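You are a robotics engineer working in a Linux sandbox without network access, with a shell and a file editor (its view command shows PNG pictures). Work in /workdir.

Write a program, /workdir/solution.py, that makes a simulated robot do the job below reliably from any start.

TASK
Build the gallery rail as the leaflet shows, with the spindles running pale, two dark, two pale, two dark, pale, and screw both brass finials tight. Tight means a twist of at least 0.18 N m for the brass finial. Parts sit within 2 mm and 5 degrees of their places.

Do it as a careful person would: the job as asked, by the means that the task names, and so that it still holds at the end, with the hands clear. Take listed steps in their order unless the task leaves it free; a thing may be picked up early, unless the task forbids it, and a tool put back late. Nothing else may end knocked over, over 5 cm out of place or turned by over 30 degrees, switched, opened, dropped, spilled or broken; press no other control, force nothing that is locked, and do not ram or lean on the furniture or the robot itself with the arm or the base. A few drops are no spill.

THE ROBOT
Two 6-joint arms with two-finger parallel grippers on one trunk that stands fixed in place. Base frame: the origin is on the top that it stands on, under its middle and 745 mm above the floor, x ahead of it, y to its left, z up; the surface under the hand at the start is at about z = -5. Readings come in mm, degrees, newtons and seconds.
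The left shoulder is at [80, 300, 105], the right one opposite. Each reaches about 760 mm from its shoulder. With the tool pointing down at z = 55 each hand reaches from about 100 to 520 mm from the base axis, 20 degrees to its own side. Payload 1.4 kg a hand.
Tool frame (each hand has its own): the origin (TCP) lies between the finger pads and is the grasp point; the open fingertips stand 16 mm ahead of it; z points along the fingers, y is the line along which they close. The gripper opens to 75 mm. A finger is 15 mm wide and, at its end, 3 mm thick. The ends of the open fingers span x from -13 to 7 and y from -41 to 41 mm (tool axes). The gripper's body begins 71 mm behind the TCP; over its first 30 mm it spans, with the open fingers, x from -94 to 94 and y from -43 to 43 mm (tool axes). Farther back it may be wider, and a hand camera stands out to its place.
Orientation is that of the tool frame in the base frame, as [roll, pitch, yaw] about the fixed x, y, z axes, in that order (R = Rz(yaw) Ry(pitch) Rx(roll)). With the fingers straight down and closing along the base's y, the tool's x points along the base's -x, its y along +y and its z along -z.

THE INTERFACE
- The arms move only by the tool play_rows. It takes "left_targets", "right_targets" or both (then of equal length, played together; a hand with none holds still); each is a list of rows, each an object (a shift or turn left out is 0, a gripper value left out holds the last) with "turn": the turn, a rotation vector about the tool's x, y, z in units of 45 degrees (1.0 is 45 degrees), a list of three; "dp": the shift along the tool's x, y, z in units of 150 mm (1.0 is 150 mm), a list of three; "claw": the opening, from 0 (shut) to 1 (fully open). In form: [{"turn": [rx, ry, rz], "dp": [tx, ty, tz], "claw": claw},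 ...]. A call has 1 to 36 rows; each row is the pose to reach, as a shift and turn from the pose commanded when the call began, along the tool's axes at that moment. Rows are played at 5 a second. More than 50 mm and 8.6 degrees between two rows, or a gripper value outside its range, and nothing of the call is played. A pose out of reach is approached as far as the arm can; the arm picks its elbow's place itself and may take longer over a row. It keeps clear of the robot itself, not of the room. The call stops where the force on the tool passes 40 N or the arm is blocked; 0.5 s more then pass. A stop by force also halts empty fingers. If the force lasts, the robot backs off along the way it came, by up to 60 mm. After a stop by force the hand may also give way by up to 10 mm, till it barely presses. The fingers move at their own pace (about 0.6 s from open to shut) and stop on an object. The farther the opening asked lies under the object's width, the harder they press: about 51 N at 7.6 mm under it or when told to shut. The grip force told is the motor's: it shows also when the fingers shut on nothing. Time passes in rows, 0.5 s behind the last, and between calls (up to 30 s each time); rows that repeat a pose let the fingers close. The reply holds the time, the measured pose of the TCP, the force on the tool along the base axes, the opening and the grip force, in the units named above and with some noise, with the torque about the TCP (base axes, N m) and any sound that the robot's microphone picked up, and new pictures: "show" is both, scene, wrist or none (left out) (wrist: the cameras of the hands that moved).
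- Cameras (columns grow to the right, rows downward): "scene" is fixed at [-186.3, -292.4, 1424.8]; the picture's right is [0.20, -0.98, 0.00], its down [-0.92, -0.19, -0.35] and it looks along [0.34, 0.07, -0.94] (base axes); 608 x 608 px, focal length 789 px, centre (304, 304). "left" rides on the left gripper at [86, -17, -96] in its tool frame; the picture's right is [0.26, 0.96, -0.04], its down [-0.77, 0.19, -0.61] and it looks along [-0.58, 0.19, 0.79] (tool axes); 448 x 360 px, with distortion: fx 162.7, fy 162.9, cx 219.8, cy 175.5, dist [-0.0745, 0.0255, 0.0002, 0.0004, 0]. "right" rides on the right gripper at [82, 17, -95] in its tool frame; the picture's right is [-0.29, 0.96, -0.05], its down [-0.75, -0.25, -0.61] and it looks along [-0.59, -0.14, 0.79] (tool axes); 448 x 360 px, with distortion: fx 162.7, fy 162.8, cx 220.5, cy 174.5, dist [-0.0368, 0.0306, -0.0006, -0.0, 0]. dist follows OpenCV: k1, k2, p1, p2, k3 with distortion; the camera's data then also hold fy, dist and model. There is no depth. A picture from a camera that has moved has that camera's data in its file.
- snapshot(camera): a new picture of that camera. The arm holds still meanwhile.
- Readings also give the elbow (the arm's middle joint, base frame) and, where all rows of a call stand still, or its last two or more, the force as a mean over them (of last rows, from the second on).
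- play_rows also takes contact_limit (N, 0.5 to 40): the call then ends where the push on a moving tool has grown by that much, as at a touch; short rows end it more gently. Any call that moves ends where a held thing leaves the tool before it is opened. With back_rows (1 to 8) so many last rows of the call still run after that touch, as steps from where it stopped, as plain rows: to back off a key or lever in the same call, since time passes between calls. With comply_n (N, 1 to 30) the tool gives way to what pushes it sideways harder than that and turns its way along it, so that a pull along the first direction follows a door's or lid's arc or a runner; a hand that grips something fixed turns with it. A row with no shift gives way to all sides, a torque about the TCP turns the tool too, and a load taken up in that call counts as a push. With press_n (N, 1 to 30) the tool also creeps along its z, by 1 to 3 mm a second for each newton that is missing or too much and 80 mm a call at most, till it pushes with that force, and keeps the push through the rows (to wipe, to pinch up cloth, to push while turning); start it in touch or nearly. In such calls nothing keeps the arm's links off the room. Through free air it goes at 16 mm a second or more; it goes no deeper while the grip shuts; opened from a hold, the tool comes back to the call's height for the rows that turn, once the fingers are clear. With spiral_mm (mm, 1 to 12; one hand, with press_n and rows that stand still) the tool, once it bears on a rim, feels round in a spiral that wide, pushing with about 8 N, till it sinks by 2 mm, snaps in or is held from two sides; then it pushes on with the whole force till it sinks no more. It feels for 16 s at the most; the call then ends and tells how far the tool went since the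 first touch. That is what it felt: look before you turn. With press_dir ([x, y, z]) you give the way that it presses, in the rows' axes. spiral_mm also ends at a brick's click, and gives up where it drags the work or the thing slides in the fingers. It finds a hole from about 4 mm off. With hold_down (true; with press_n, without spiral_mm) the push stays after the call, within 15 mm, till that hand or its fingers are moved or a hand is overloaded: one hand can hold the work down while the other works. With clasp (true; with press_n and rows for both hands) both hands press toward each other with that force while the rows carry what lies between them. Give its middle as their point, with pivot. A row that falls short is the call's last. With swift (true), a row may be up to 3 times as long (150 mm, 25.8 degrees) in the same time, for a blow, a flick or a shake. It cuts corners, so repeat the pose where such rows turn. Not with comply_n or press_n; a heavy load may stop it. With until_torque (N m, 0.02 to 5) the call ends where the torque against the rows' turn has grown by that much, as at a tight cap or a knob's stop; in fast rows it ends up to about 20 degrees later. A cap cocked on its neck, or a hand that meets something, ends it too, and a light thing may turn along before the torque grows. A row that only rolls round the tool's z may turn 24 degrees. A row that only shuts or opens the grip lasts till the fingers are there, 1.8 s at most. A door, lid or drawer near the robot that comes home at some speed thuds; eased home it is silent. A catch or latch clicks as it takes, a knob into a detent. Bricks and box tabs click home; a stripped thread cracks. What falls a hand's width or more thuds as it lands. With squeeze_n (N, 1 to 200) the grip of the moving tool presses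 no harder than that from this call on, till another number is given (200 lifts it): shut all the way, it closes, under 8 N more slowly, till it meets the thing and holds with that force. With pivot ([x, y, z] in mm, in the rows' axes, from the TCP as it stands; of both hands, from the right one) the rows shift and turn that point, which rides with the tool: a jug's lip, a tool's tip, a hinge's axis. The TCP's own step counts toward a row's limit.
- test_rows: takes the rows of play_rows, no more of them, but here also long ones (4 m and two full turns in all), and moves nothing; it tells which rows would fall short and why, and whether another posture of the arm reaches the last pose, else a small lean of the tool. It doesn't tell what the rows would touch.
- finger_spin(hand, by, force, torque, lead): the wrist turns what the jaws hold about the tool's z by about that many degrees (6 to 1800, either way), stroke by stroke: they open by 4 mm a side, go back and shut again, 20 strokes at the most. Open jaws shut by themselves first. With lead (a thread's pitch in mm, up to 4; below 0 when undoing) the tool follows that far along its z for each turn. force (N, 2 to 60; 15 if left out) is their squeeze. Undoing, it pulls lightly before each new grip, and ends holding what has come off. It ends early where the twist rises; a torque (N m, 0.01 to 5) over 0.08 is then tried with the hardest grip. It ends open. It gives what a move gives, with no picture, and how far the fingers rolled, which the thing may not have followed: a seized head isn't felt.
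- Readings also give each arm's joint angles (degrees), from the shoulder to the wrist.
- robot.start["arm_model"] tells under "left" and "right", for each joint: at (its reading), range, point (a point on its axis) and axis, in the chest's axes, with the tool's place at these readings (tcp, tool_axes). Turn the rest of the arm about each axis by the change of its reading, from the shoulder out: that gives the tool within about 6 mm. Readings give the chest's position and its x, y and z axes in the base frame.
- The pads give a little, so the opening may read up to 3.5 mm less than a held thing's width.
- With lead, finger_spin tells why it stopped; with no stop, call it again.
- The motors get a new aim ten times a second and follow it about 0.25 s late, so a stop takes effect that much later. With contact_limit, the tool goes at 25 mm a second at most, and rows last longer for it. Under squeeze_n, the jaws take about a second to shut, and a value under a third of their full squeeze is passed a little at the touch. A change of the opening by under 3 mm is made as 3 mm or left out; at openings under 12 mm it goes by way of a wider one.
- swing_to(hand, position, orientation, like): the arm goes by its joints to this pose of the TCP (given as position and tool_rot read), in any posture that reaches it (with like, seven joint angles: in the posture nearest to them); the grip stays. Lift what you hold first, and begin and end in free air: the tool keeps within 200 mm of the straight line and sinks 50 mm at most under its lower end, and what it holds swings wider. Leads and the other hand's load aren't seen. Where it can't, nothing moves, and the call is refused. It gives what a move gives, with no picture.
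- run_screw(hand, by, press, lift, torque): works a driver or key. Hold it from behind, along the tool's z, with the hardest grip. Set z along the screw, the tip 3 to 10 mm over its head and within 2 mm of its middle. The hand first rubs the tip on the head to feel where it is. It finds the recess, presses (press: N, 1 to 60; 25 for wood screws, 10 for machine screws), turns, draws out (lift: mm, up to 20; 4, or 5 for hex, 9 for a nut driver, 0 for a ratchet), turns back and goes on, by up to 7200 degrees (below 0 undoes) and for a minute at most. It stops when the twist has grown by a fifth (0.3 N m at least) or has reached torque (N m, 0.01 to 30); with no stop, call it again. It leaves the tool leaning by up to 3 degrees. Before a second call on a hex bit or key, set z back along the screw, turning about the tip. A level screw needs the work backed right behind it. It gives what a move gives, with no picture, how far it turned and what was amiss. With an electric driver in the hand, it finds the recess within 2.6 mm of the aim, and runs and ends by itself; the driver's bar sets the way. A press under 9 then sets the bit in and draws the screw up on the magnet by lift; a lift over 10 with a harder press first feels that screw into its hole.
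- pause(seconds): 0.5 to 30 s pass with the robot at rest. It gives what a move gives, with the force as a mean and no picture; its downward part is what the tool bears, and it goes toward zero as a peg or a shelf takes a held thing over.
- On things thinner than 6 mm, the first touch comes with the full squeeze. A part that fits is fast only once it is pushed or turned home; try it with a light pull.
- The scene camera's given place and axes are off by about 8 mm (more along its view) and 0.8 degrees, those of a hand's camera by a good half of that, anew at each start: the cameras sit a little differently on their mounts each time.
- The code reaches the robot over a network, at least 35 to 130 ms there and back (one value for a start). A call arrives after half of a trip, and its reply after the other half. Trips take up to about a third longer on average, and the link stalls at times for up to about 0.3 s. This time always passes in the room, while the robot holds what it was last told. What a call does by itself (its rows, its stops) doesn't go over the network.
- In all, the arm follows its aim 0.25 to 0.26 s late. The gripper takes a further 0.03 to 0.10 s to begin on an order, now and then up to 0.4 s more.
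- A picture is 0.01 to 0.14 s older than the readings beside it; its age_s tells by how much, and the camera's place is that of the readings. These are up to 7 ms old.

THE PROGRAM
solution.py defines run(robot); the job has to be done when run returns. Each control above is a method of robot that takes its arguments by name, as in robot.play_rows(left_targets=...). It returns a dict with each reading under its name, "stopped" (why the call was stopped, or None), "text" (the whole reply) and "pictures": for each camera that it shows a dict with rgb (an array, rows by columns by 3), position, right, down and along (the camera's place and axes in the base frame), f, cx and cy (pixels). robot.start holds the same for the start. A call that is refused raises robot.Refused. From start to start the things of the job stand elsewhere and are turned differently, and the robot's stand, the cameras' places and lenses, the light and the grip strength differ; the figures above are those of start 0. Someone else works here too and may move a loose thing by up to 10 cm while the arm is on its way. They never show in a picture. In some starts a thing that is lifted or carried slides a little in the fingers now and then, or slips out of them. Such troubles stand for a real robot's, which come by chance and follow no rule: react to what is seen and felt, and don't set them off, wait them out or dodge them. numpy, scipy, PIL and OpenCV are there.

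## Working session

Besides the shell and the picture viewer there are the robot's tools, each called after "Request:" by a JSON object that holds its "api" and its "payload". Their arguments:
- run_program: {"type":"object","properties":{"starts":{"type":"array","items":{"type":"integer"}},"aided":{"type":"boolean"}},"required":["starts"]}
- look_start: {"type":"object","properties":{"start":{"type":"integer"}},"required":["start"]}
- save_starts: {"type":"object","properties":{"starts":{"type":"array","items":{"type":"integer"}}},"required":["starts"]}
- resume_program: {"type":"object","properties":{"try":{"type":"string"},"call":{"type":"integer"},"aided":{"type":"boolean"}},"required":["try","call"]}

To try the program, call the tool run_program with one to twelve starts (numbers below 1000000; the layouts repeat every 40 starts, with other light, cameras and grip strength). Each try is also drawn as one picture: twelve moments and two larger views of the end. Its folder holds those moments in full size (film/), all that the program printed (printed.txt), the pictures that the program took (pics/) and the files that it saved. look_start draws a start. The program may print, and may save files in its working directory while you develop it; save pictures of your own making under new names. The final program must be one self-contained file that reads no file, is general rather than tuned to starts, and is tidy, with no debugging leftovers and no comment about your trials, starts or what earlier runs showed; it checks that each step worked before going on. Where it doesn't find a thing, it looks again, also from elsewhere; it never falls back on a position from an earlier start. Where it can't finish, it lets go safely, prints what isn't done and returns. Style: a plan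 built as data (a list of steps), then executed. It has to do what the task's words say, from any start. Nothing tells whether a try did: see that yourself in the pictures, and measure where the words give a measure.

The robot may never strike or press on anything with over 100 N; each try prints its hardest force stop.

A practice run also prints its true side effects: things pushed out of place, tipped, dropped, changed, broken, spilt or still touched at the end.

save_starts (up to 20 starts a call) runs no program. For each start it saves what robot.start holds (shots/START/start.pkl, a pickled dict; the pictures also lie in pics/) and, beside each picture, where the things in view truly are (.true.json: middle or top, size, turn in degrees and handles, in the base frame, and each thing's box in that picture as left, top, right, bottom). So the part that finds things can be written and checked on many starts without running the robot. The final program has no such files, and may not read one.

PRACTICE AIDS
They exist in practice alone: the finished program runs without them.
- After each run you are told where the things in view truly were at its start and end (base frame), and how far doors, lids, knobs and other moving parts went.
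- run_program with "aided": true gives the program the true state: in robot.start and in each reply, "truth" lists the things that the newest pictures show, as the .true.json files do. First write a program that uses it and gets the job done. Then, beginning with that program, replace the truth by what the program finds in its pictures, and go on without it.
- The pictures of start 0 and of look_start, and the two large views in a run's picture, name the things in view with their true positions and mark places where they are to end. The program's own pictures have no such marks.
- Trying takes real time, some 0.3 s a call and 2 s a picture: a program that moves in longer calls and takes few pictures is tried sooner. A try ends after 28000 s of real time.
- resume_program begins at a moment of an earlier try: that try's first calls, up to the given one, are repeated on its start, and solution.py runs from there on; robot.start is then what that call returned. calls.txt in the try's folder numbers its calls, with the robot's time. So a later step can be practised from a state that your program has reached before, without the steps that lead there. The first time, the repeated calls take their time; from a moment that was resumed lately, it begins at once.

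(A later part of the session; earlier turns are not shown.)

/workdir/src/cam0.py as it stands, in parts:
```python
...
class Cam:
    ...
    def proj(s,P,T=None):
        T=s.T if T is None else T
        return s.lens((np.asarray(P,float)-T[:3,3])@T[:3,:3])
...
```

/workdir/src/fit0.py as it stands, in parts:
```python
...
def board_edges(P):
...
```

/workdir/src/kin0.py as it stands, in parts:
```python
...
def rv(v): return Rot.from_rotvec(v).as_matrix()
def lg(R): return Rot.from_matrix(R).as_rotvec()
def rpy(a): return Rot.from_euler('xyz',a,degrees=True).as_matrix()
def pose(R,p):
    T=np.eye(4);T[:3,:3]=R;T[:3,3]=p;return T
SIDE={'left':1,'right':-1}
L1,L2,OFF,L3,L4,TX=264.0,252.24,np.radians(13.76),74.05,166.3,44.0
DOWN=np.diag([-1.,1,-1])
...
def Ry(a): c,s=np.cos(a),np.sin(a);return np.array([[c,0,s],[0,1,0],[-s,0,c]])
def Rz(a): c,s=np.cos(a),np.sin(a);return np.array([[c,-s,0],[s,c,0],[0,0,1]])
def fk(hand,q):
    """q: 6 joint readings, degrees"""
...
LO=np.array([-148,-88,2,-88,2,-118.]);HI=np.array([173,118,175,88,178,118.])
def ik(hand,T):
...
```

```bash
cd /workdir; cat > cal2.py <<'E'
for f in('kin0','cam0','fit0'): exec(open(f'src/{f}.py').read())
import pickle,sys
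np.set_printoptions(suppress=True,linewidth=200,precision=2)
O=pickle.load(open('cal1.pkl','rb'))
for o in O: o['c']=Cam(o['rep']['pictures'][o['h']])
O=[o for o in O if o['ok'].sum()>80]
# geometry, free poses
G0=np.array([215,-25,85,40,4.5,8.5,180,0,0,0,0.])
def geo(G,o,x):
    P,N=board_edges(G);ok=o['ok'];k=7 if o['h']=='left' else 9
    return ((o['c'].proj(P[ok],wig(o['T'],x))+G[k:k+2]-o['tg'][ok])*o['n'][ok]).sum(1)
from scipy.sparse import lil_matrix
def f(x):
    G=G0+x[:11];G[3]=40
    return np.concatenate([geo(G,o,x[11+6*i:17+6*i]) for i,o in enumerate(O)])
S=lil_matrix((sum(o['ok'].sum() for o in O),11+6*len(O)));r=0
for i,o in enumerate(O):
    n=o['ok'].sum();S[r:r+n,:11]=1;S[r:r+n,11+6*i:17+6*i]=1;r+=n
s=least_squares(f,np.zeros(11+6*len(O)),loss='cauchy',f_scale=.3,jac_sparsity=S,x_scale='jac',max_nfev=40)
print(G0+s.x[:11],np.median(abs(s.fun)))
for i,o in enumerate(O):
    o['T']=wig(o['T'],s.x[11+6*i:17+6*i])
    J=np.array([(geo(G0+s.x[:11],o,d)-geo(G0+s.x[:11],o,0*d))/1e-4 for d in np.eye(6)*1e-4]).T;o['H']=J.T@J/.3**2
pickle.dump([{k:(v if k!='c' else None) for k,v in o.items()} for o in O],open('cal2.pkl','wb'))
E
time python3 cal2.py
cat > cal3.py <<'E'
for f in('kin0','cam0','fit0'): exec(open(f'src/{f}.py').read())
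import pickle,sys
np.set_printoptions(suppress=True,linewidth=200,precision=2)
O=pickle.load(open('cal2.pkl','rb'))
for o in O:
    h=o['h'];r=o['rep'];o['c']=Cam(r['pictures'][h]);o['q']=ik(h,pose(rpy(r[h+'_tool_rot']),r[h+'_position']))
    if o['q'] is None: o['q']=np.delete(r[h+'_joint angles'],2)
    o['F']=fk(h,o['q'])
    J=[]
    for d in np.eye(6)*1e-3:
        A=fk(h,o['q']+d);J.append(np.r_[lg(A[:3,:3]@o['F'][:3,:3].T),A[:3,3]-o['F'][:3,3]]/np.radians(1e-3))
    o['J']=np.array(J).T
    # gravity torque
    q=np.radians(o['q']);com=o['F'][:3,:3]@[-44,0,-90]
    hand=(o['J'][3:]+np.cross(o['J'][:3].T,com).T)[2]
    s2=np.sin(q[1])*L1;s3=np.sin(q[1]+q[2]-OFF)*L2
    tau=-(hand*0.9+np.array([0,-s2*(0.75+1.0+.5)-s3*(.5+.5),-s3*(.5+.5),0,0,0]))*9.81e-3
    o['tau']=tau
X={h:np.mean([np.linalg.inv(o['F'])@o['c'].read for o in O if o['h']==h],0) for h in SIDE}
def fit(mode,show=False):
    def res(x):
        B=pose(Rz(np.radians(-90.2+x[3])),np.array([320,-70,19])+x[:3]);R=[]
        for o in O:
            p=x[4:34] if o['h']=='left' else x[34:64]
            dq=p[:6]+(p[12:18]*o['tau'] if 'f' in mode else 0)+(p[18:24]*np.tanh(o['tau']/.05) if 'b' in mode else 0)+(p[24:30]*(o['q']-[0,20,90,70,90,0])/57 if 's' in mode else 0)
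            F=fk(o['h'],o['q']+dq);C=F@np.linalg.inv(o['F'])@o['c'].read;C=wig(C,np.r_[np.radians(p[6:9]),p[9:12]])
            E=np.linalg.inv(B@o['T'])@C;R.append(np.r_[lg(E[:3,:3]),E[:3,3]])
        return np.array(R)
    Ls=[np.linalg.cholesky(np.linalg.inv(np.linalg.inv(o['H'])+np.diag([.002**2]*3+[.4**2]*3))).T for o in O]
    pr=np.r_[30,30,30,5,np.tile([3]*6+[.5]*3+[4]*3+[1]*6+[1]*6+[1]*6,2)]
    s=least_squares(lambda x:np.r_[np.concatenate([L@r for L,r in zip(Ls,res(x))]),x/pr],np.zeros(64),loss='soft_l1')
    R=res(s.x);R[:,:3]*=57.3
    print(mode,s.cost,np.median(abs(R),0)*1.48,s.x[:4]);print(s.x[4:34].reshape(5,6));print(s.x[34:].reshape(5,6))
    if show:
        for o,r in zip(O,R):
            F=o['F'];Rw=o['c'].read[:3,:3];e=np.r_[Rw@np.radians(r[:3]),Rw@r[3:]+np.cross(Rw@np.radians(r[:3]),F[:3,3]-o['c'].read[:3,3])]
            print(o['h'],o['q'].round(0),o['tau'].round(1),r,np.degrees(np.linalg.solve(o['J'],e)))
for m in('','f','fb','fbs'): fit(m,m=='fb')
E
time python3 cal3.py
```

```text
[215.34 -25.06  85.06  40.     3.81   7.85 179.96  -0.02  -0.03   0.04  -0.  ] 0.09919765728604073
 388.65257949332397 [0.3  0.28 0.19 1.5  1.63 1.08] [  8.08 -18.     0.8   -0.69]
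[[ 1.6   0.49  0.09 -1.03  1.4  -4.78]
 [ 0.15  0.53  0.33  4.25  1.27  4.07]
 [-0.    0.   -0.   -0.    0.    0.  ]
 [-0.   -0.    0.   -0.   -0.   -0.  ]
 [-0.   -0.   -0.    0.    0.    0.  ]]
[[-0.26  0.34  0.94 -0.    0.89 -1.29]
 [ 0.21  0.42  0.32 -0.1   4.35  5.99]
 [ 0.    0.    0.    0.    0.    0.  ]
 [ 0.    0.    0.    0.    0.    0.  ]
 [ 0.    0.    0.    0.    0.    0.  ]]
f 363.09847987100085 [0.29 0.27 0.16 1.35 1.33 0.73] [  8.41 -19.24  -0.57  -0.75]
[[ 1.67  0.61 -2.61 -0.93  1.39 -4.78]
 [ 0.18  0.55  0.35  4.06  0.26  5.24]
 [ 0.    0.    0.5  -0.22  0.22  0.  ]
 [-0.   -0.    0.   -0.    0.   -0.  ]
 [-0.   -0.   -0.    0.    0.    0.  ]]
[[-0.49 -0.31 -1.07 -0.    0.86 -1.43]
 [ 0.22  0.41  0.28  0.47  3.39  7.59]
 [ 0.    0.08  0.45  0.4   0.27  0.  ]
 [ 0.    0.    0.    0.    0.    0.  ]
 [ 0.    0.    0.    0.    0.    0.  ]]
fb 360.30784966941997 [0.31 0.31 0.18 1.26 1.34 0.7 ] [  8.4  -19.49  -1.84  -0.8 ]
[[ 1.68  0.57 -2.42 -1.1   1.36 -4.82]
 [ 0.19  0.55  0.35  4.04 -0.    5.43]
 [-0.    0.01  0.55 -0.2   1.05 -0.  ]
 [ 0.    0.06 -0.21 -0.04 -0.14  0.  ]
 [ 0.   -0.   -0.   -0.    0.   -0.  ]]
[[-0.53 -0.36 -0.69 -0.31  0.87 -1.41]
 [ 0.24  0.42  0.29  0.43  3.43  7.47]
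 [ 0.    0.09  0.46  0.07  0.29  0.  ]
 [-0.   -0.04 -0.08  0.12 -0.   -0.  ]
 [ 0.    0.    0.    0.    0.    0.  ]]
left [28. 25. 70. 79. 66. 36.] [0.  8.2 4.8 0.1 0.3 0. ] [ 0.04 -0.12  0.15  0.24 -1.53 -0.36] [ 0.19 -0.24  0.45 -0.25 -0.01 -0.01]
left [ 39.  -7. 104.  68.  99.  21.] [ 0.   4.   5.   0.3 -0.1 -0. ] [-0.   -0.11  0.03  1.17  0.47  1.29] [-0.36  0.11 -0.05 -0.14 -0.15 -0.45]
left [ 33. -13. 113.  68.  71.  99.] [-0.   3.1  4.9  0.2  0.2  0. ] [-0.2   0.29  0.04 -0.92 -1.06 -1.  ] [ 0.3   0.32 -0.52  0.4   0.19  0.36]
left [ 25.  13.  88.  71.  67. 102.] [0.  6.8 4.9 0.2 0.3 0. ] [-0.13 -0.64 -0.26  2.77 -0.59  0.23] [ 0.23 -0.84  1.06 -0.94  0.36  0.25]
left [47. 37. 44. 81. 85. 15.] [ 0.   9.6  4.7  0.4  0.1 -0. ] [-0.23 -0.35 -0.15 -1.97 -1.2  -0.57] [ 0.3  -0.52  0.93 -0.78 -0.15  0.17]
left [44. 14. 84. 55. 82. 31.] [-0.   7.3  5.3  0.6  0.1 -0. ] [ 0.45 -0.02 -0.51  0.27  1.05  0.42] [-0.33  0.17 -0.08  0.06 -0.69  0.07]
left [35. 14. 89. 54. 80. 84.] [-0.   7.2  5.2  0.5  0.1  0. ] [ 0.15  0.69  0.01 21.1  30.88 10.01] [-4.9  -4.87  5.99  0.18 -2.08 -4.2 ]
left [27.  6. 87. 79. 86.  4.] [ 0.   5.6  4.8  0.2  0.  -0. ] [-0.09 -0.02 -0.08  1.57 -0.38  1.84] [-0.35  0.06  0.25 -0.39 -0.09 -0.31]
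left [55.  8. 89. 69. 94. 69.] [ 0.   6.2  5.   0.3 -0.  -0. ] [ 0.23 -0.12 -0.08  0.01  0.09 -1.14] [ 0.07 -0.08  0.03 -0.03 -0.24  0.05]
left [ 49.  16.  82.  72. 101. -18.] [-0.   7.2  4.9  0.2 -0.1 -0. ] [ 0.07  0.17 -0.09  1.06 -0.58 -0.36] [-0.24 -0.08  0.1  -0.01  0.03 -0.05]
left [ 34.  -1. 100.  72.  92.  31.] [-0.   4.8  4.9  0.2 -0.  -0. ] [ 0.21  0.28  0.26 -0.74  1.6  -0.27] [ 0.05  0.49 -0.74  0.65  0.18  0.07]
left [ 61.  17.  79.  81. 104.  19.] [ 0.   7.2  4.7  0.1 -0.2 -0. ] [-0.11  0.03  0.09 -1.15 -0.17 -1.46] [ 0.33 -0.09 -0.03  0.14  0.14  0.28]
left [ 51.  -6. 107.  61. 104. -26.] [ 0.   4.3  5.1  0.4 -0.2 -0. ] [-0.22  0.27  0.01  0.63 -2.05  0.09] [-0.32 -0.36  0.58 -0.58  0.02 -0.22]
left [ 32.  12.  86.  67.  77. -39.] [ 0.   6.7  5.   0.3  0.2 -0. ] [-0.04  0.11  0.17 -0.39 -0.71  0.1 ] [ 0.07 -0.22  0.41 -0.35  0.16  0.05]
left [ 20. -19. 126.  45.  75. 107.] [-0.   2.7  5.3  0.6  0.2  0. ] [-0.1   0.51  0.05 -3.14  0.3  -0.63] [-0.28  0.65 -0.91  0.77 -0.2  -0.07]
left [43.  6. 88. 81. 95. 56.] [-0.   5.6  4.8  0.1 -0.1 -0. ] [ 0.03  0.06  0.09 -0.8   0.09 -0.12] [ 0.08  0.24 -0.29  0.17  0.02  0.06]
left [28. 16. 79. 68. 74. 42.] [-0.   7.3  5.   0.4  0.2 -0. ] [ 0.26  0.05 -0.21  0.11  0.9   1.27] [-0.24  0.25 -0.09 -0.01 -0.33 -0.06]
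left [ 57.  28.  63.  81.  67. -30.] [-0.   8.6  4.8  0.2  0.3 -0. ] [-0.33  0.03  1.22 -4.26 -5.14  1.87] [ 0.96 -1.96  3.59 -2.67  0.79  0.38]
left [ 63.  12.  84.  54.  98. -15.] [ 0.   7.   5.3  0.6 -0.1 -0. ] [-0.48 -0.02 -0.07 -1.73 -1.24 -0.59] [ 0.22 -0.61  0.98 -0.81 -0.01  0.15]
right [-0.  5. 94. 84. 90. -0.] [ 0.   5.3  4.6 -0.1  0.   0. ] [-0.05 -0.5  -0.38  1.24  0.29 -0.73] [ 0.39  0.09 -0.23  0.25  0.61  0.42]
right [ 10.  -5.  98.  68.  77. -10.] [ 0.   4.3  5.   0.4  0.1 -0. ] [ 0.15  0.43 -0.13 -0.74 -0.71  1.19] [ 0.02  0.17  0.18 -0.19 -0.25 -0.39]
right [29. -5. 99. 81. 91. 21.] [ 0.   4.   4.7  0.1 -0.  -0. ] [ 0.23  0.22 -0.2  -0.95  0.99 -0.35] [-0.16  0.16 -0.25  0.27 -0.19 -0.43]
right [ 43.   2. 100.  62.  77.  81.] [-0.   5.3  5.1  0.4  0.1  0. ] [ 0.68 -0.09 -0.23 -0.35  1.36 -0.88] [-0.24  0.09 -0.04  0.17 -0.77 -0.35]
right [43. -2. 97. 75. 90. 12.] [ 0.   4.6  4.9  0.2 -0.  -0. ] [ 0.15  0.42 -0.03 -1.42  0.8  -0.55] [-0.24 -0.03 -0.13  0.18 -0.38 -0.52]
right [ 55.  -6. 103.  76. 106. -30.] [ 0.   4.   4.8  0.2 -0.2  0. ] [-0.93 -0.14 -0.37  2.07 -4.7   0.07] [ 0.25 -1.42  1.81 -1.34  0.12 -0.27]
right [ 44.  30.  59.  81.  68. -40.] [-0.   8.8  4.8  0.2  0.3 -0. ] [-0.24  0.21  0.19  0.23 -0.63  0.01] [-0.07 -0.22  0.36 -0.22 -0.37 -0.04]
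right [ 39. -16. 112.  71.  93. 111.] [-0.   2.7  5.   0.3 -0.   0. ] [-0.21 -0.11  0.28  0.78 -0.37  0.48] [ 0.04  0.04 -0.01  0.02  0.25  0.31]
right [ 32.  -2. 105.  58.  73.  71.] [-0.   4.9  5.1  0.4  0.2  0. ] [ 0.17  0.04  0.06 -0.81  0.21  0.58] [-0.12 -0.14  0.38 -0.27 -0.22 -0.08]
right [29.  5. 91. 69. 86. 27.] [-0.   5.7  5.   0.3  0.  -0. ] [ 0.6  -0.1  -0.01 -0.24  2.47  1.02] [-0.43  0.68 -0.75  0.61 -0.44 -0.37]
right [ 31. -11. 108.  80.  87.  98.] [-0.   3.2  4.7  0.   0.   0. ] [-0.1   0.02 -0.02  0.06 -0.69 -0.36] [ 0.2   0.1  -0.11  0.03  0.1   0.17]
right [22. 17. 83. 82. 66. 72.] [ 0.   7.1  4.6 -0.1  0.3  0. ] [-0.67  0.9   0.38 -4.21 -3.47  0.92] [ 0.45 -1.52  1.91 -1.65  0.56  0.6 ]
right [55. 10. 89. 65. 91. 80.] [-0.   6.5  5.1  0.4 -0.  -0. ] [ 0.53 -0.25 -0.03  0.82  2.4  -1.36] [-0.28  0.14 -0.52  0.54 -0.61 -0.1 ]
right [ 40. -17. 111.  79.  94. -28.] [-0.   2.4  4.8  0.2 -0.  -0. ] [-0.47  0.07 -0.13 -1.26 -2.97 -0.06] [-0.48 -0.71  0.74 -0.51 -0.15 -0.68]
right [ 27.  -1. 101.  80.  65.  93.] [-0.   4.6  4.7 -0.   0.3  0. ] [-0.12  0.08  0.25 -0.14 -1.43  0.01] [ 0.32 -0.18  0.16 -0.33  0.19  0.56]
right [ 22. -26. 120.  73.  81.  97.] [-0.   1.4  4.9  0.3  0.1  0. ] [ 0.06 -0.32 -0.    1.79  1.42 -0.41] [-0.54  0.36 -0.44  0.37 -0.25 -0.35]
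right [ 38.  12.  85.  83.  82. 105.] [-0.   6.4  4.7 -0.   0.1  0. ] [-0.22  0.73  0.5  -4.18 -3.39  1.11] [ 0.82 -1.06  1.61 -1.34  0.6   0.81]
right [61. 10. 84. 55. 96.  1.] [-0.   6.7  5.3  0.7 -0.1 -0. ] [-0.1   0.23  0.21  0.38 -0.21 -0.23] [ 0.02 -0.17  0.21 -0.22 -0.26  0.  ]
right [ 53.   6.  92.  71.  93. 104.] [ 0.   5.8  4.9  0.3 -0.   0. ] [ 0.15 -0.33  0.12  1.52  0.76 -0.09] [-0.21  0.14 -0.22  0.16 -0.24  0.11]
right [ 46. -11. 115.  77. 119. -14.] [ 0.   3.2  4.7 -0.  -0.3  0. ] [-0.3   0.1  -0.06 -0.85 -2.01 -0.22] [-0.2  -0.59  0.46 -0.32 -0.03 -0.52]
right [ 9. -4. 99. 81. 89. 61.] [-0.   4.2  4.7  0.1  0.  -0. ] [-0.26 -0.23  0.04  0.85 -0.39  0.37] [ 0.11  0.14 -0.14  0.08  0.3   0.27]
right [-15. -21. 116.  77.  65.  48.] [0.  1.9 4.8 0.2 0.3 0. ] [-0.44  0.23 -0.02 -0.85 -0.49  1.06] [-0.02 -0.27  0.22 -0.33  0.3  -0.05]
right [ 53. -12. 103.  77. 109. 103.] [-0.   3.1  4.9  0.3 -0.2 -0. ] [-0.07 -0.23  0.08  1.87 -0.08 -0.4 ] [-0.06  0.38 -0.47  0.23  0.01  0.19]
right [ 0.  4. 94. 83. 90.  0.] [-0.   5.2  4.6 -0.  -0.   0. ] [ 0.49 -0.3  -0.37  0.33  2.18 -0.14] [ 0.11  0.69 -0.78  0.68  0.34  0.06]
fbs 334.00765361574565 [0.27 0.27 0.21 1.42 1.46 0.71] [  8.87 -20.64  -0.49  -0.92]
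[[ 2.35  0.33 -2.31 -1.25  1.45 -4.84]
 [ 0.13  0.45  0.29  4.32  1.42  3.78]
 [-0.    0.11  0.44  1.02  0.14  0.  ]
 [ 0.    0.04 -0.21 -0.25 -0.04  0.  ]
 [-0.81 -0.43  0.79  1.97 -0.2   0.07]]
[[-0.66 -0.28 -0.97 -0.28  0.91 -1.34]
 [ 0.29  0.44  0.32  0.17  4.44  6.65]
 [-0.    0.08  0.49  0.44 -0.01  0.  ]
 [-0.   -0.03 -0.1   0.06  0.03  0.  ]
 [-0.06  0.03  0.07  0.47  0.02 -0.16]]
real	0m8.876s
user	0m8.927s
sys	0m0.099s

real	0m22.119s
user	0m30.759s
sys	0m0.075s
```

```bash
cd /workdir; cat > exp/base.py <<'E'
import pickle
from scipy.optimize import least_squares
np.set_printoptions(suppress=True,linewidth=200,precision=2)
CAL={'left':np.array([1.6,.49,.09,-1.03,1.4,-4.78,.15,.53,.33,4.25,1.27,4.07]),'right':np.array([-.26,.34,.94,0,.89,-1.29,.21,.42,.32,-.1,4.35,5.99])}
inv=np.linalg.inv
def wig(T,x): return T@pose(rv(x[:3]),x[3:6])
def down(p,yaw=0,tilt=0): return pose(Rz(np.radians(yaw))@Ry(-np.radians(tilt))@DOWN,p)
LOG=[]
class Arm:
    def __init__(s,robot,hand):
        s.r=robot;s.h=hand;s.last=robot.start;s.off=CAL[hand][:6];c=CAL[hand]
        s.X=wig(inv(s.meas())@Cam(robot.start['pictures'][hand]).read,np.r_[np.radians(c[6:9]),c[9:]])
    def meas(s): return pose(rpy(s.last[s.h+'_tool_rot']),s.last[s.h+'_position'])
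    def q(s): return np.delete(s.last[s.h+'_joint angles'],2)
    def tool(s): return fk(s.h,s.q()+s.off)@inv(fk(s.h,s.q()))@s.meas()
    def rows(s,Ts,claw=None,**kw):
        c=s.meas()
        for i in range(0,len(Ts),36):
            rows=[]
            for T in Ts[i:i+36]:
                D=inv(c)@T
                r={'turn':list(np.degrees(lg(D[:3,:3]))/45),'dp':list(D[:3,3]/150)}
                if claw is not None: r['claw']=claw
                rows.append(r)
            s.last=s.r.play_rows(**{s.h+'_targets':rows},**kw);c=Ts[i:i+36][-1]
            if s.last['stopped']: print('STOP',s.last['stopped']);break
    def goq(s,q1,hold=1,**kw):
        q0=s.q();n=1
        while True:
            Ts=[fk(s.h,q0+(q1-q0)*k/n) for k in range(n+1)]
            if all(np.linalg.norm(a[:3,3]-b[:3,3])<35 and np.linalg.norm(lg(a[:3,:3].T@b[:3,:3]))<np.radians(8) for a,b in zip(Ts,Ts[1:])): break
            n+=1
        s.rows(Ts[1:]+Ts[-1:]*hold,**kw)
    def goto(s,T,**kw):
        q=ik(s.h,T)
        if q is None: print('no ik',T[:3,3]);return
        s.goq(q-s.off,**kw)
    def line(s,T,step=8,hold=1,**kw):
        A=s.tool();M=s.meas();d=T[:3,3]-A[:3,3];w=lg(T[:3,:3]@A[:3,:3].T);n=int(max(np.linalg.norm(d)/step,np.degrees(np.linalg.norm(w))/5))+1
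        Ts=[fk(s.h,ik(s.h,pose(rv(w*k/n)@A[:3,:3],A[:3,3]+d*k/n))-s.off) for k in range(1,n+1)]
        s.rows(Ts+Ts[-1:]*hold,**kw)
    def shift(s,d,**kw):
        T=s.tool();T[:3,3]+=d;s.line(T,**kw)
    def claw(s,c,n=4,**kw): s.rows([s.meas()]*n,claw=c,**kw);print(s.h,'width',s.last[s.h+'_gripper_width'],s.last[s.h+'_grasp_force'])
def shot(A,cam,tag):
    r=A['left'].r.snapshot(camera=cam)
    for a in A.values():
        if a.h+'_position' in r: a.last=r
    LOG.append(dict(tag=tag,cam=cam,pic=r['pictures'][cam],truth=r.get('truth'),tool={h:a.tool() for h,a in A.items()},X={h:a.X for h,a in A.items()},w={h:a.last[h+'_gripper_width'] for h,a in A.items()},q={h:a.q() for h,a in A.items()}))
    return r
def aim(a,P,dist,dirn,ray=(0,-.35,1),q0=None):
    ray=np.array(ray)/np.linalg.norm(ray);C=np.array(P)-dist*np.array(dirn)/np.linalg.norm(dirn)
    def f(q):
        T=fk(a.h,q)@a.X;l=(P-T[:3,3])@T[:3,:3]
        return np.r_[T[:3,3]-C,(l/np.linalg.norm(l)-ray)*200,(q-q0)*.02]
    q0=a.q() if q0 is None else np.array(q0,float)
    s=least_squares(f,np.clip(q0,LO+9,HI-9),bounds=(LO+8,HI-8));print('aim',s.x,s.fun[:6],fk(a.h,s.x)[:3,3]);return s.x
E
cat > exp/e2.py <<'E'
def run(robot):
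    A={h:Arm(robot,h) for h in SIDE};L,R=A['left'],A['right']
    L.shift([-30,0,50]);R.shift([-30,0,50])
    R.goq(aim(R,[270,150,230],270,[.2,1,-.1],ray=(0,-.3,1),q0=[60,-20,100,50,90,0])-R.off)
    for c in (1,0):
        for yaw in (-135,-90,-45,0,45,70):
            L.goto(down([270,150,165],yaw),claw=c);r=shot(A,'right',f'g{c}_{yaw}')
        shot(A,'left',f'own{c}');shot(A,'scene',f'sc{c}')
    print(r['text'],r.keys())
    for c in (.2,.35,.6): L.claw(c);shot(A,'left',f'own{c}')
    L.goto(down([281,293,140],0),claw=.45);L.line(down([281,293,110],0));L.line(down([281,293,110],0));shot(A,'left','pre')
    L.line(down([281,293,72],0),contact_limit=8);shot(A,'left','around');L.claw(0,squeeze_n=25);shot(A,'left','grip')
    L.shift([0,0,70],step=4);shot(A,'left','held')
    print(L.last['text'])
    for yaw in(-90,0):
        L.goto(down([270,100,165],yaw))
        R.goq(aim(R,[270,100,135],190,[.2,1,.1],ray=(0,-.3,1))-R.off);shot(A,'right',f'sp{yaw}')
    shot(A,'left','held2')
    pickle.dump(LOG,open('log.pkl','wb'))
E
cat src/kin0.py src/cam0.py exp/base.py exp/e2.py > solution.py
cat > t.py <<'E'
exec(open('solution.py').read())
class Rb: start=pickle.load(open('shots/9/start.pkl','rb'))
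R=Arm(Rb,'right')
for q in(aim(R,[270,150,230],270,[.2,1,-.1],ray=(0,-.3,1),q0=[60,-20,100,50,90,0]),aim(R,[270,100,135],190,[.2,1,.1],ray=(0,-.3,1),q0=[60,-20,100,50,90,0])):
    print(fk('right',q),(fk('right',q)@R.X)[:3,3])
E
python3 t.py
```

```text
aim [ 54.52 -20.02 104.14  37.68  68.43 -30.65] [-0.01  0.    0.    0.    0.    0.  ] [229.56   7.26 280.79]
aim [ 49.64 -19.46 139.41  -8.99  59.57 -22.97] [-0.01  0.    0.02  0.    0.01  0.  ] [247.36  27.62 164.88]
[[  0.22  -0.96   0.16 229.56]
 [ -0.51   0.03   0.86   7.26]
 [ -0.83  -0.27  -0.49 280.79]
 [  0.     0.     0.     1.  ]] [ 217.3  -113.49  256.35]
[[  0.16  -0.98   0.14 247.36]
 [ -0.33   0.08   0.94  27.62]
 [ -0.93  -0.2   -0.31 164.88]
 [  0.     0.     0.     1.  ]] [232.91 -85.42 116.48]
```

Request:
{"api": "run_program", "payload": {"starts": [9]}}

```text
start 9: the program crashed; ended at 2 s after 1 calls; force stops 0; side effects: none; picture: runs/005_start9/film.png
truly, at the start (base frame, mm): ash spindle middle [418.0, 261.0, 45.0], turned -145.0 degrees; walnut spindle middle [331.0, 249.0, 45.0], turned -55.0 degrees; walnut spindle middle [288.0, 244.0, 45.0], turned -119.0 degrees; ash spindle middle [368.0, 305.0, 45.0], turned 48.0 degrees; ash spindle middle [281.0, 293.0, 45.0], turned 54.0 degrees; walnut spindle middle [412.0, 310.0, 45.0], turned -163.0 degrees; walnut spindle middle [325.0, 299.0, 45.0], turned -108.0 degrees; ash spindle middle [375.0, 255.0, 45.0], turned -154.0 degrees; gallery post middle [278.0, -424.0, 33.0], turned -60.0 degrees; gallery post middle [432.0, -207.0, 33.0], turned -142.0 degrees; top rail middle [214.0, -57.0, 3.0], turned 88.0 degrees; brass finial middle [295.0, -523.0, 8.0], turned -8.0 degrees; brass finial middle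 [282.0, -363.0, 8.0], turned -25.0 degrees; spindle block middle [350.0, 277.0, 7.0], turned -83.0 degrees; post block middle [488.0, -451.0, 7.0], turned -35.0 degrees; gallery rail leaflet middle [605.0, 42.0, 127.0], turned -86.0 degrees
truly, at the end (base frame, mm): ash spindle middle [418.0, 261.0, 45.0], turned -145.0 degrees; walnut spindle middle [331.0, 249.0, 45.0], turned -55.0 degrees; walnut spindle middle [288.0, 244.0, 45.0], turned -119.0 degrees; ash spindle middle [368.0, 305.0, 45.0], turned 48.0 degrees; ash spindle middle [281.0, 293.0, 45.0], turned 54.0 degrees; walnut spindle middle [412.0, 310.0, 45.0], turned -163.0 degrees; walnut spindle middle [325.0, 299.0, 45.0], turned -108.0 degrees; ash spindle middle [375.0, 255.0, 45.0], turned -154.0 degrees; gallery post middle [278.0, -424.0, 33.0], turned -60.0 degrees; gallery post middle [432.0, -207.0, 33.0], turned -142.0 degrees; top rail middle [214.0, -57.0, 3.0], turned 88.0 degrees; brass finial middle [295.0, -523.0, 8.0], turned -8.0 degrees; brass finial middle [282.0, -363.0, 8.0], turned -25.0 degrees; spindle block middle [350.0, 277.0, 7.0], turned -83.0 degrees; post block middle [488.0, -451.0, 7.0], turned -35.0 degrees; gallery rail leaflet middle [605.0, 42.0, 127.0], turned -86.0 degrees
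Traceback (most recent call last):
  File "solution.py", line 127, in run
    L.shift([-30,0,50]);R.shift([-30,0,50])
                        ~~~~~~~^^^^^^^^^^^^
  File "solution.py", line 110, in shift
    T=s.tool();T[:3,3]+=d;s.line(T,**kw)
                          ~~~~~~^^^^^^^^
  File "solution.py", line 107, in line
    Ts=[fk(s.h,ik(s.h,pose(rv(w*k/n)@A[:3,:3],A[:3,3]+d*k/n))-s.off) for k in range(1,n+1)]
               ~~~~~~~~~~~~~~~~~~~~~~~~~~~~~~~~~~~~~~~~~~~~~~^~~~~~
TypeError: unsupported operand type(s) for -: 'NoneType' and 'float'
```

```bash
cd /workdir; sed -i 's/L.shift(\[-30,0,50\]);R.shift(\[-30,0,50\])/L.goto(down([350,300,160],0,8));R.goto(down([300,-300,170],0,8))/; s/down(\[270,150,165\],yaw)/down([270,150,160],yaw)/; s/down(\[270,100,165\],yaw)/down([270,100,160],yaw)/' exp/e2.py
cat src/kin0.py src/cam0.py exp/base.py exp/e2.py > solution.py
cat > t.py <<'E'
exec(open('solution.py').read())
for y in (-135,-90,-45,0,45,70): print(ik('left',down([270,150,160],y)),ik('left',down([270,100,160],y)))
E
python3 t.py
```

```text
[ 45.35  -3.4   99.92  83.49  90.   -89.65] [ 52.26   4.8   91.61  83.59  90.   -82.74]
[ 42.73   3.4   93.11  83.49  90.   -47.27] [ 49.28  11.44  83.98  84.58  90.   -40.72]
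[36.91  6.86 89.33 83.81 90.   -8.09] [43.79 14.22 80.54 85.24 90.   -1.21]
[30.56  5.4  90.95 83.65 90.   30.56] [38.22 11.75 83.6  84.65 90.   38.22]
[26.25 -0.32 96.94 83.38 90.   71.25] [35.01  5.27 91.1  83.63 90.   80.01]
[ 25.77  -4.41 100.85  83.56  90.    95.77] [ 35.18   1.1   95.51  83.39  90.   105.18]
```

Request:
{"api": "run_program", "payload": {"starts": [9], "aided": true}}

```text
start 9: the program ran to its end; ended at 68 s after 54 calls; force stops 0; side effects: gallery spindle is still touched; picture: runs/006_start9/film.png
truly, at the start (base frame, mm): ash spindle middle [418.0, 261.0, 45.0], turned -145.0 degrees; walnut spindle middle [331.0, 249.0, 45.0], turned -55.0 degrees; walnut spindle middle [288.0, 244.0, 45.0], turned -119.0 degrees; ash spindle middle [368.0, 305.0, 45.0], turned 48.0 degrees; ash spindle middle [281.0, 293.0, 45.0], turned 54.0 degrees; walnut spindle middle [412.0, 310.0, 45.0], turned -163.0 degrees; walnut spindle middle [325.0, 299.0, 45.0], turned -108.0 degrees; ash spindle middle [375.0, 255.0, 45.0], turned -154.0 degrees; gallery post middle [278.0, -424.0, 33.0], turned -60.0 degrees; gallery post middle [432.0, -207.0, 33.0], turned -142.0 degrees; top rail middle [214.0, -57.0, 3.0], turned 88.0 degrees; brass finial middle [295.0, -523.0, 8.0], turned -8.0 degrees; brass finial middle [282.0, -363.0, 8.0], turned -25.0 degrees; spindle block middle [350.0, 277.0, 7.0], turned -83.0 degrees; post block middle [488.0, -451.0, 7.0], turned -35.0 degrees; gallery rail leaflet middle [605.0, 42.0, 127.0], turned -86.0 degrees
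truly, at the end (base frame, mm): ash spindle middle [418.0, 261.0, 45.0], turned -145.0 degrees; walnut spindle middle [331.0, 249.0, 45.0], turned -55.0 degrees; walnut spindle middle [288.0, 244.0, 45.0], turned -113.0 degrees; ash spindle middle [368.0, 305.0, 45.0], turned 48.0 degrees; ash spindle middle [271.0, 101.0, 135.0], turned 53.0 degrees; walnut spindle middle [412.0, 310.0, 45.0], turned -163.0 degrees; walnut spindle middle [325.0, 299.0, 45.0], turned -108.0 degrees; ash spindle middle [375.0, 255.0, 45.0], turned -154.0 degrees; gallery post middle [278.0, -424.0, 33.0], turned -60.0 degrees; gallery post middle [432.0, -207.0, 33.0], turned -142.0 degrees; top rail middle [214.0, -57.0, 3.0], turned 88.0 degrees; brass finial middle [295.0, -523.0, 8.0], turned -8.0 degrees; brass finial middle [282.0, -363.0, 8.0], turned -25.0 degrees; spindle block middle [350.0, 277.0, 7.0], turned -83.0 degrees; gallery rail leaflet middle [605.0, 42.0, 127.0], turned -86.0 degrees
aim [ 54.52 -20.02 104.14  37.68  68.43 -30.65] [-0.01  0.    0.    0.    0.    0.  ] [229.56   7.26 280.79]
taken dict_keys(['stopped', 'text', 'taken', 'truth', 'pictures'])
left width 14.9 0.0
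left width 25.9 0.1
left width 45.1 0.0
left width 13.2 22.0
clock: 58.3
left_position: [276.8, 291.0, 141.8]
left_tool_rot: [-178.6, -0.9, -173.5]
left_contact_force: [-1.0, 0.8, -1.5]
left_torque: [-0.01, -0.03, -0.05]
left_gripper_width: 13.2
left_grasp_force: 22.2
left_joint angles: [-0.1, -1.8, 0.0, 102.8, 79.8, 88.5, 6.4]
left_elbow: [71.8, 300.0, 369.0]
right_position: [225.7, 8.9, 290.1]
right_tool_rot: [-151.6, 57.8, -67.4]
right_contact_force: [0.2, -0.8, -0.2]
right_torque: [-0.01, 0.02, -0.05]
right_gripper_width: 74.9
right_grasp_force: 0.1
right_joint angles: [54.8, -20.4, 0.0, 103.2, 37.5, 68.0, -29.1]
right_elbow: [19.1, -359.0, 352.9]
left joints allow a turn about the tool's z of: [130.0, -120.0]
chest position: [-0.0, 0.1, 105.0]
chest axes: [[1.0, 0.0, 0.0], [0.0, 1.0, 0.0], [0.0, 0.0, 1.0]]
aim [ 49.67 -19.48 139.43  -9.    59.62 -23.02] [ 0.   -0.    0.02 -0.    0.01  0.  ] [247.31  27.63 164.87]
aim [ 49.67 -19.49 139.44  -9.01  59.63 -23.02] [ 0.   -0.    0.01 -0.    0.01  0.  ] [247.31  27.63 164.86]
```

```bash
cd /workdir; cat > dev.py <<'E'
from PIL import Image,ImageDraw
import numpy as np,pickle
np.set_printoptions(suppress=True,linewidth=200,precision=2)
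def sheet(ims,cols,out='v/a.png',labels=None):
    ims=[i if isinstance(i,Image.Image) else Image.fromarray(np.asarray(i).astype(np.uint8)) for i in ims]
    w=max(i.width for i in ims);h=max(i.height for i in ims)
    W=Image.new('RGB',(w*cols,h*((len(ims)+cols-1)//cols)))
    for k,i in enumerate(ims):
        W.paste(i,((k%cols)*w,(k//cols)*h))
        if labels: ImageDraw.Draw(W).text(((k%cols)*w+3,(k//cols)*h+3),str(labels[k]),fill=(255,255,0))
    W.save(out)
def zoom(rgb,box,s,gamma=1):
    a=(255*(np.asarray(rgb)/255.)**gamma).astype(np.uint8)
    i=Image.fromarray(a).crop(box);return i.resize((int(i.width*s),int(i.height*s)),Image.BICUBIC)
E
python3 -c "
from dev import *
L=pickle.load(open('runs/006_start9/log.pkl','rb'))
print([e['tag'] for e in L])
S=[e for e in L if e['tag'][0]=='g' and e['tag']!='grip']
sheet([zoom(e['pic']['rgb'],(90,0,350,200),1.8,.6) for e in S],4,labels=[e['tag'] for e in S])
S=[e for e in L if e['tag'][0]!='g' and e['cam']!='scene' or e['tag']=='grip']
sheet([e['pic']['rgb'] for e in S],4,'v/b.png',labels=[e['tag'] for e in S])
"
```

```text
['g1_-135', 'g1_-90', 'g1_-45', 'g1_0', 'g1_45', 'g1_70', 'own1', 'sc1', 'g0_-135', 'g0_-90', 'g0_-45', 'g0_0', 'g0_45', 'g0_70', 'own0', 'sc0', 'own0.2', 'own0.35', 'own0.6', 'pre', 'around', 'grip', 'held', 'sp-90', 'sp0', 'held2']
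```

View /workdir/v/a.png

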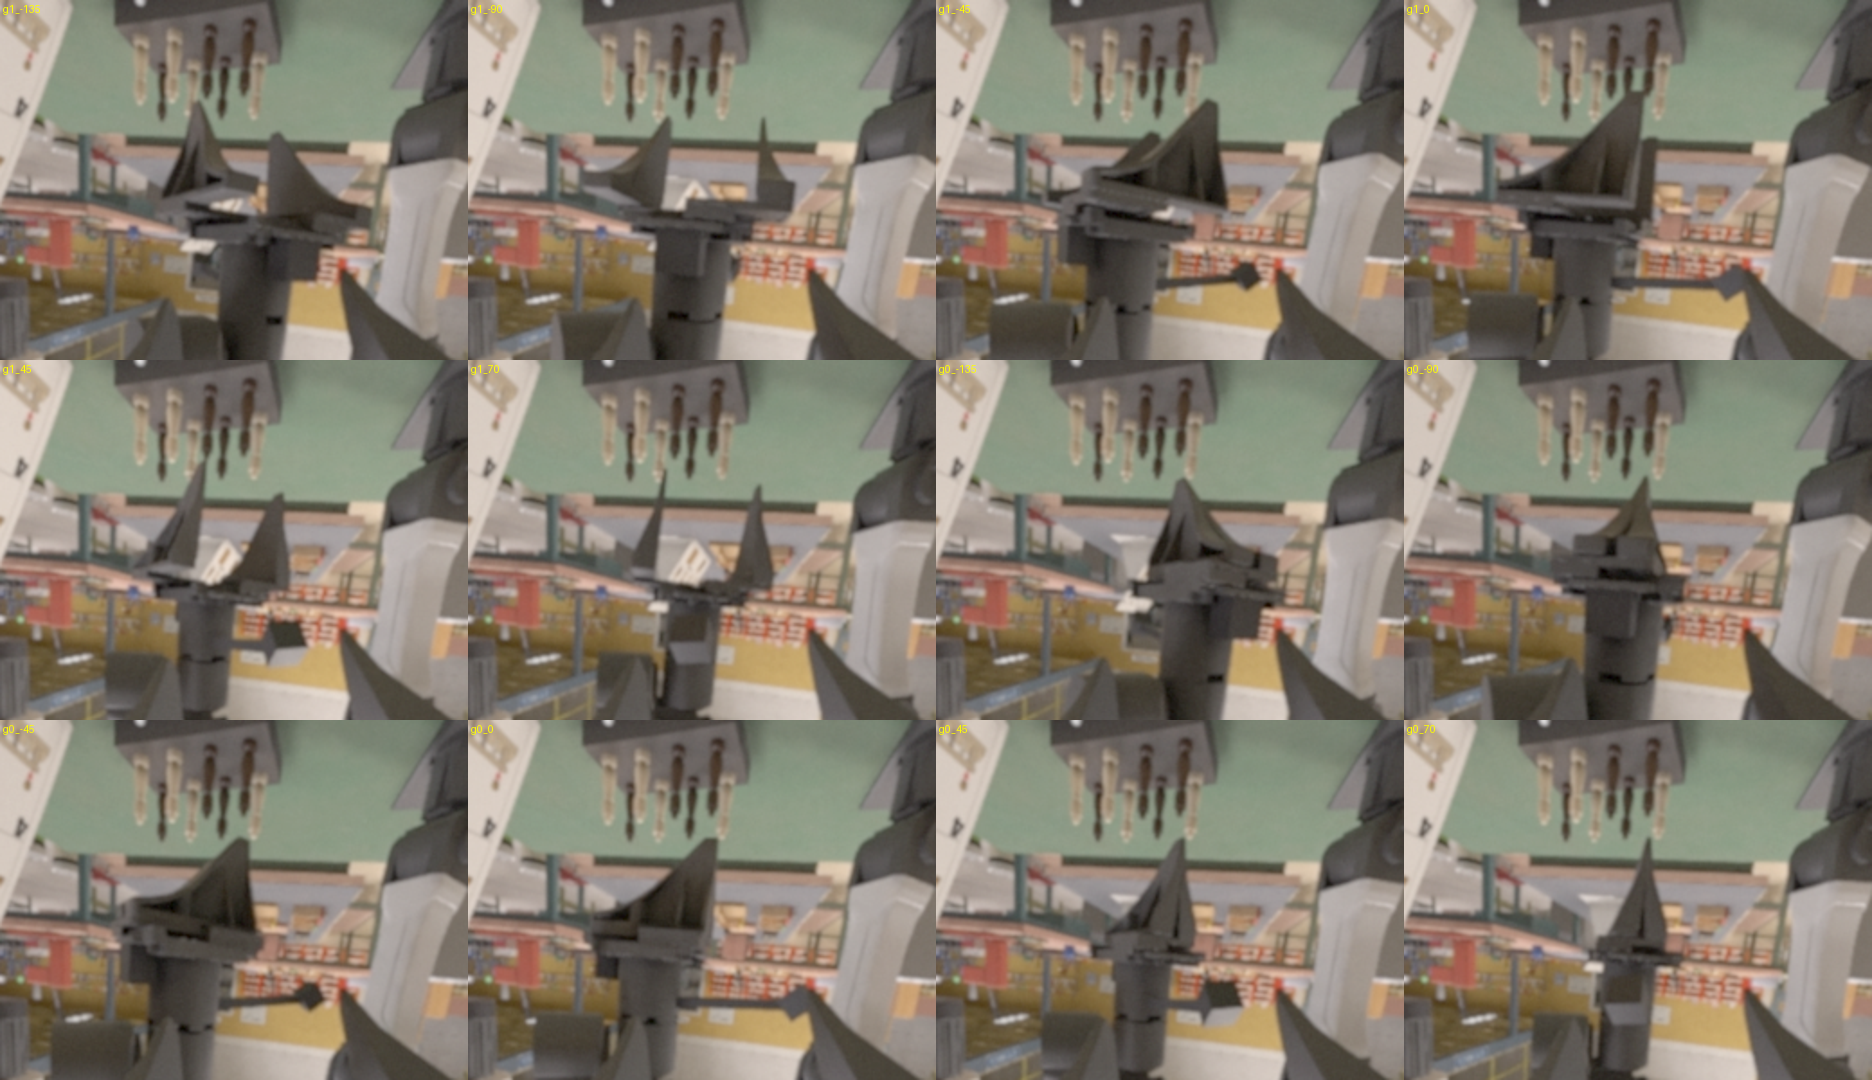

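View /workdir/v/b.png

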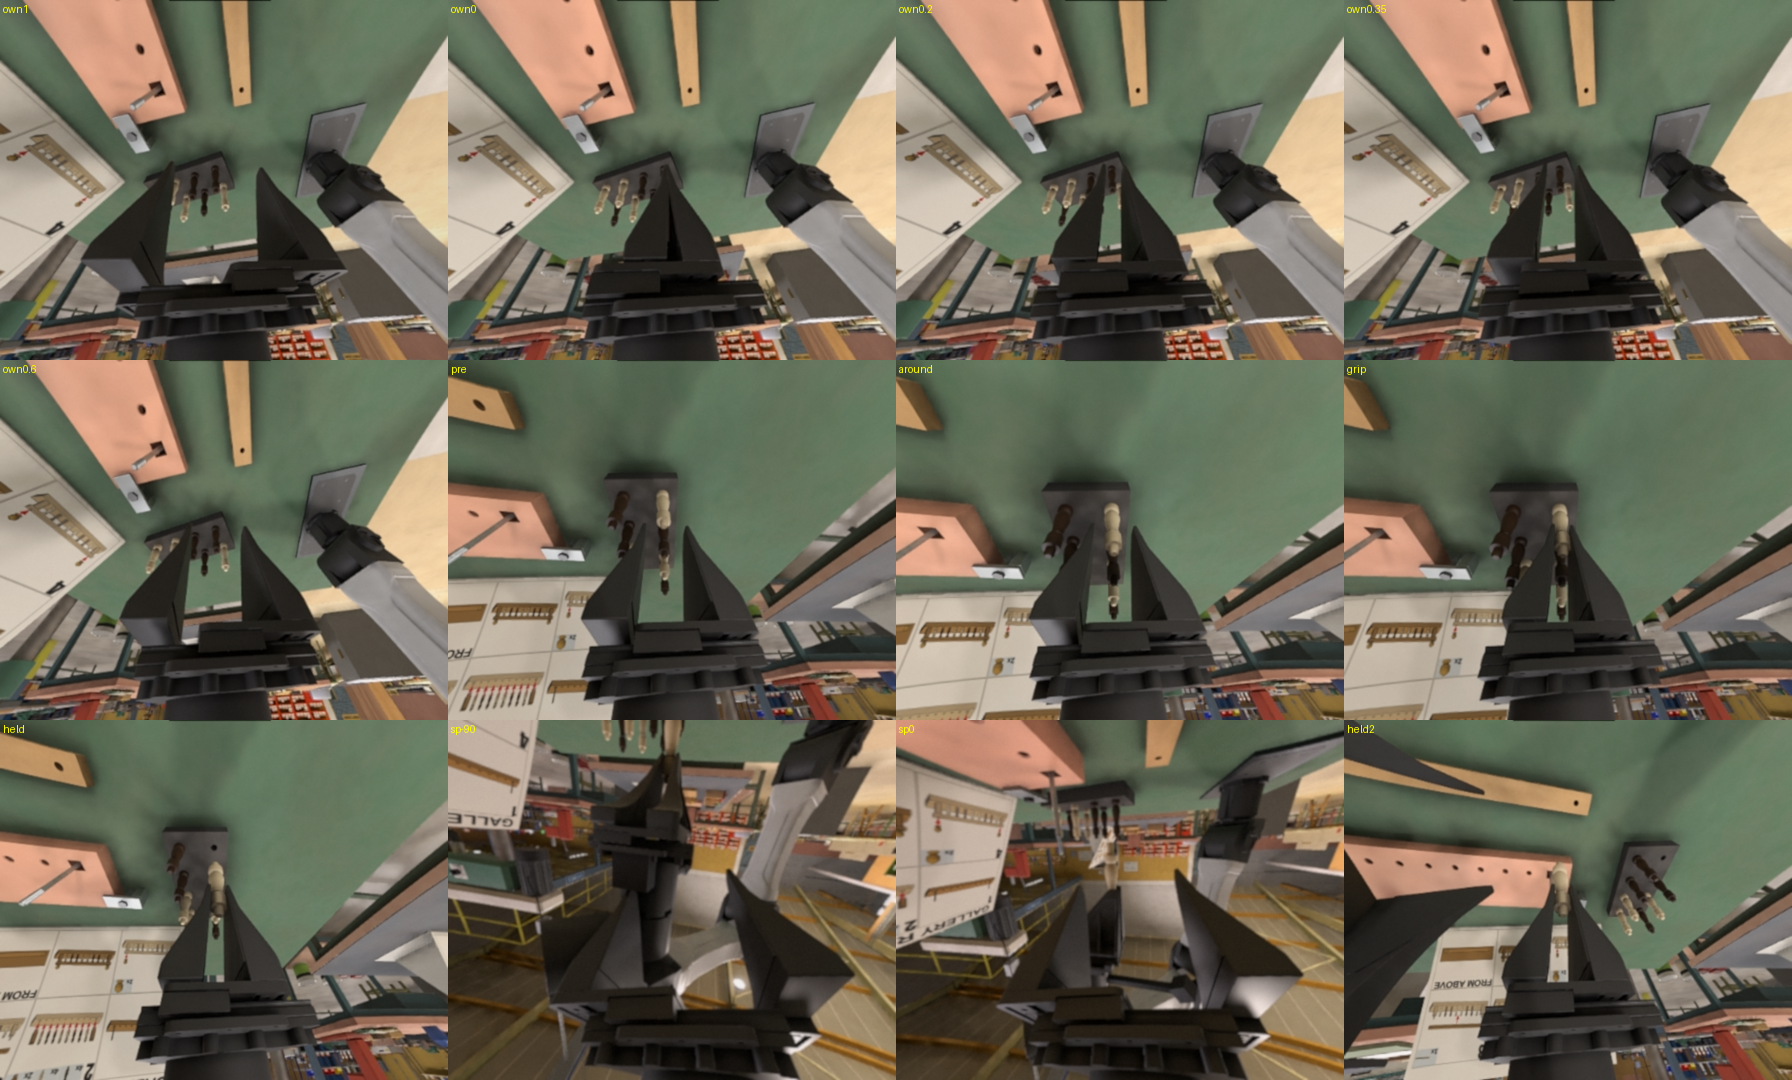

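```bash
cd /workdir; cat >> dev.py <<'E'
def load(*fs):
    g={}
    for f in fs: exec(open(f).read(),g)
    return g
def rect(c,F,ur,vr,s,step=20,gamma=.6):
    """picture on the plane z=0 of frame F; u to the right, v up"""
    u=np.arange(ur[0],ur[1],1/s);v=np.arange(vr[1],vr[0],-1/s);U,V=np.meshgrid(u,v)
    P=np.stack([U,V,0*U],-1)@F[:3,:3].T+F[:3,3]
    import cv2
    m=c.proj(P).astype(np.float32)
    o=cv2.remap(c.rgb,m[...,0],m[...,1],cv2.INTER_CUBIC)
    im=Image.fromarray((255*(o/255.)**gamma).astype(np.uint8));d=ImageDraw.Draw(im)
    for a in range(int(np.ceil(ur[0]/step))*step,int(ur[1]),step):
        d.text(((a-ur[0])*s+2,0),str(a),fill=(255,255,0))
        for b in range(int(np.ceil(vr[0]/step))*step,int(vr[1]),step):
            x,y=(a-ur[0])*s,(vr[1]-b)*s;d.ellipse([x-1.2,y-1.2,x+1.2,y+1.2],fill=(255,0,0) if a and b else (0,255,255))
    for b in range(int(np.ceil(vr[0]/step))*step,int(vr[1]),step): d.text((0,(vr[1]-b)*s-5),str(b),fill=(255,255,0))
    return im
E
cat > t.py <<'E'
from dev import *
globals().update(load('src/kin0.py','src/cam0.py','exp/base.py'))
L={e['tag']:e for e in pickle.load(open('runs/006_start9/log.pkl','rb'))}
for t in('sp-90','sp0'): print(L[t]['q']['right'],L[t]['tool']['right'][:3,3],L[t]['pic']['position'])
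def V(t,ax,off,ur):
    e=L[t];c=Cam(e['pic'],e['tool']['right']@e['X']['right']);T=e['tool']['left']
    F=T@(pose(np.array([[1,0,0],[0,0,1],[0,-1,0.]]).T,[0,off,0]) if ax=='x' else pose(np.array([[0,1,0],[0,0,1],[1,0,0.]]).T,[off,0,0]))
    print(t,(inv(T)@c.T)[:3,3])
    return rect(c,F,ur,(-150,30),2.6)
sheet([V('g0_0','x',0,(-120,120)),V('g1_0','x',-40,(-120,120)),V('g0_-45','x',0,(-120,120)),V('g1_70','y',0,(-120,120)),V('g0_70','y',0,(-120,120)),V('g1_-90','y',-70,(-120,120))],3)
E
python3 t.py
```

```text
[ 52.9 -23.3 117.2  15.8  63.7 -26.1] [242.3   26.23 265.78] [227.3 -89.1 220.3]
[ 50.  -17.7 140.4  -7.4  59.3 -22.1] [243.16  20.21 132.2 ] [222.4 -95.2  94.5]
g0_0 [  52.87 -263.66  -97.63]
g1_0 [  55.66 -262.36  -97.3 ]
g0_-45 [-147.72 -224.51  -96.97]
g1_70 [266.11 -41.19 -96.37]
g0_70 [265.72 -40.99 -95.97]
g1_-90 [-265.22  -46.24  -97.39]
```

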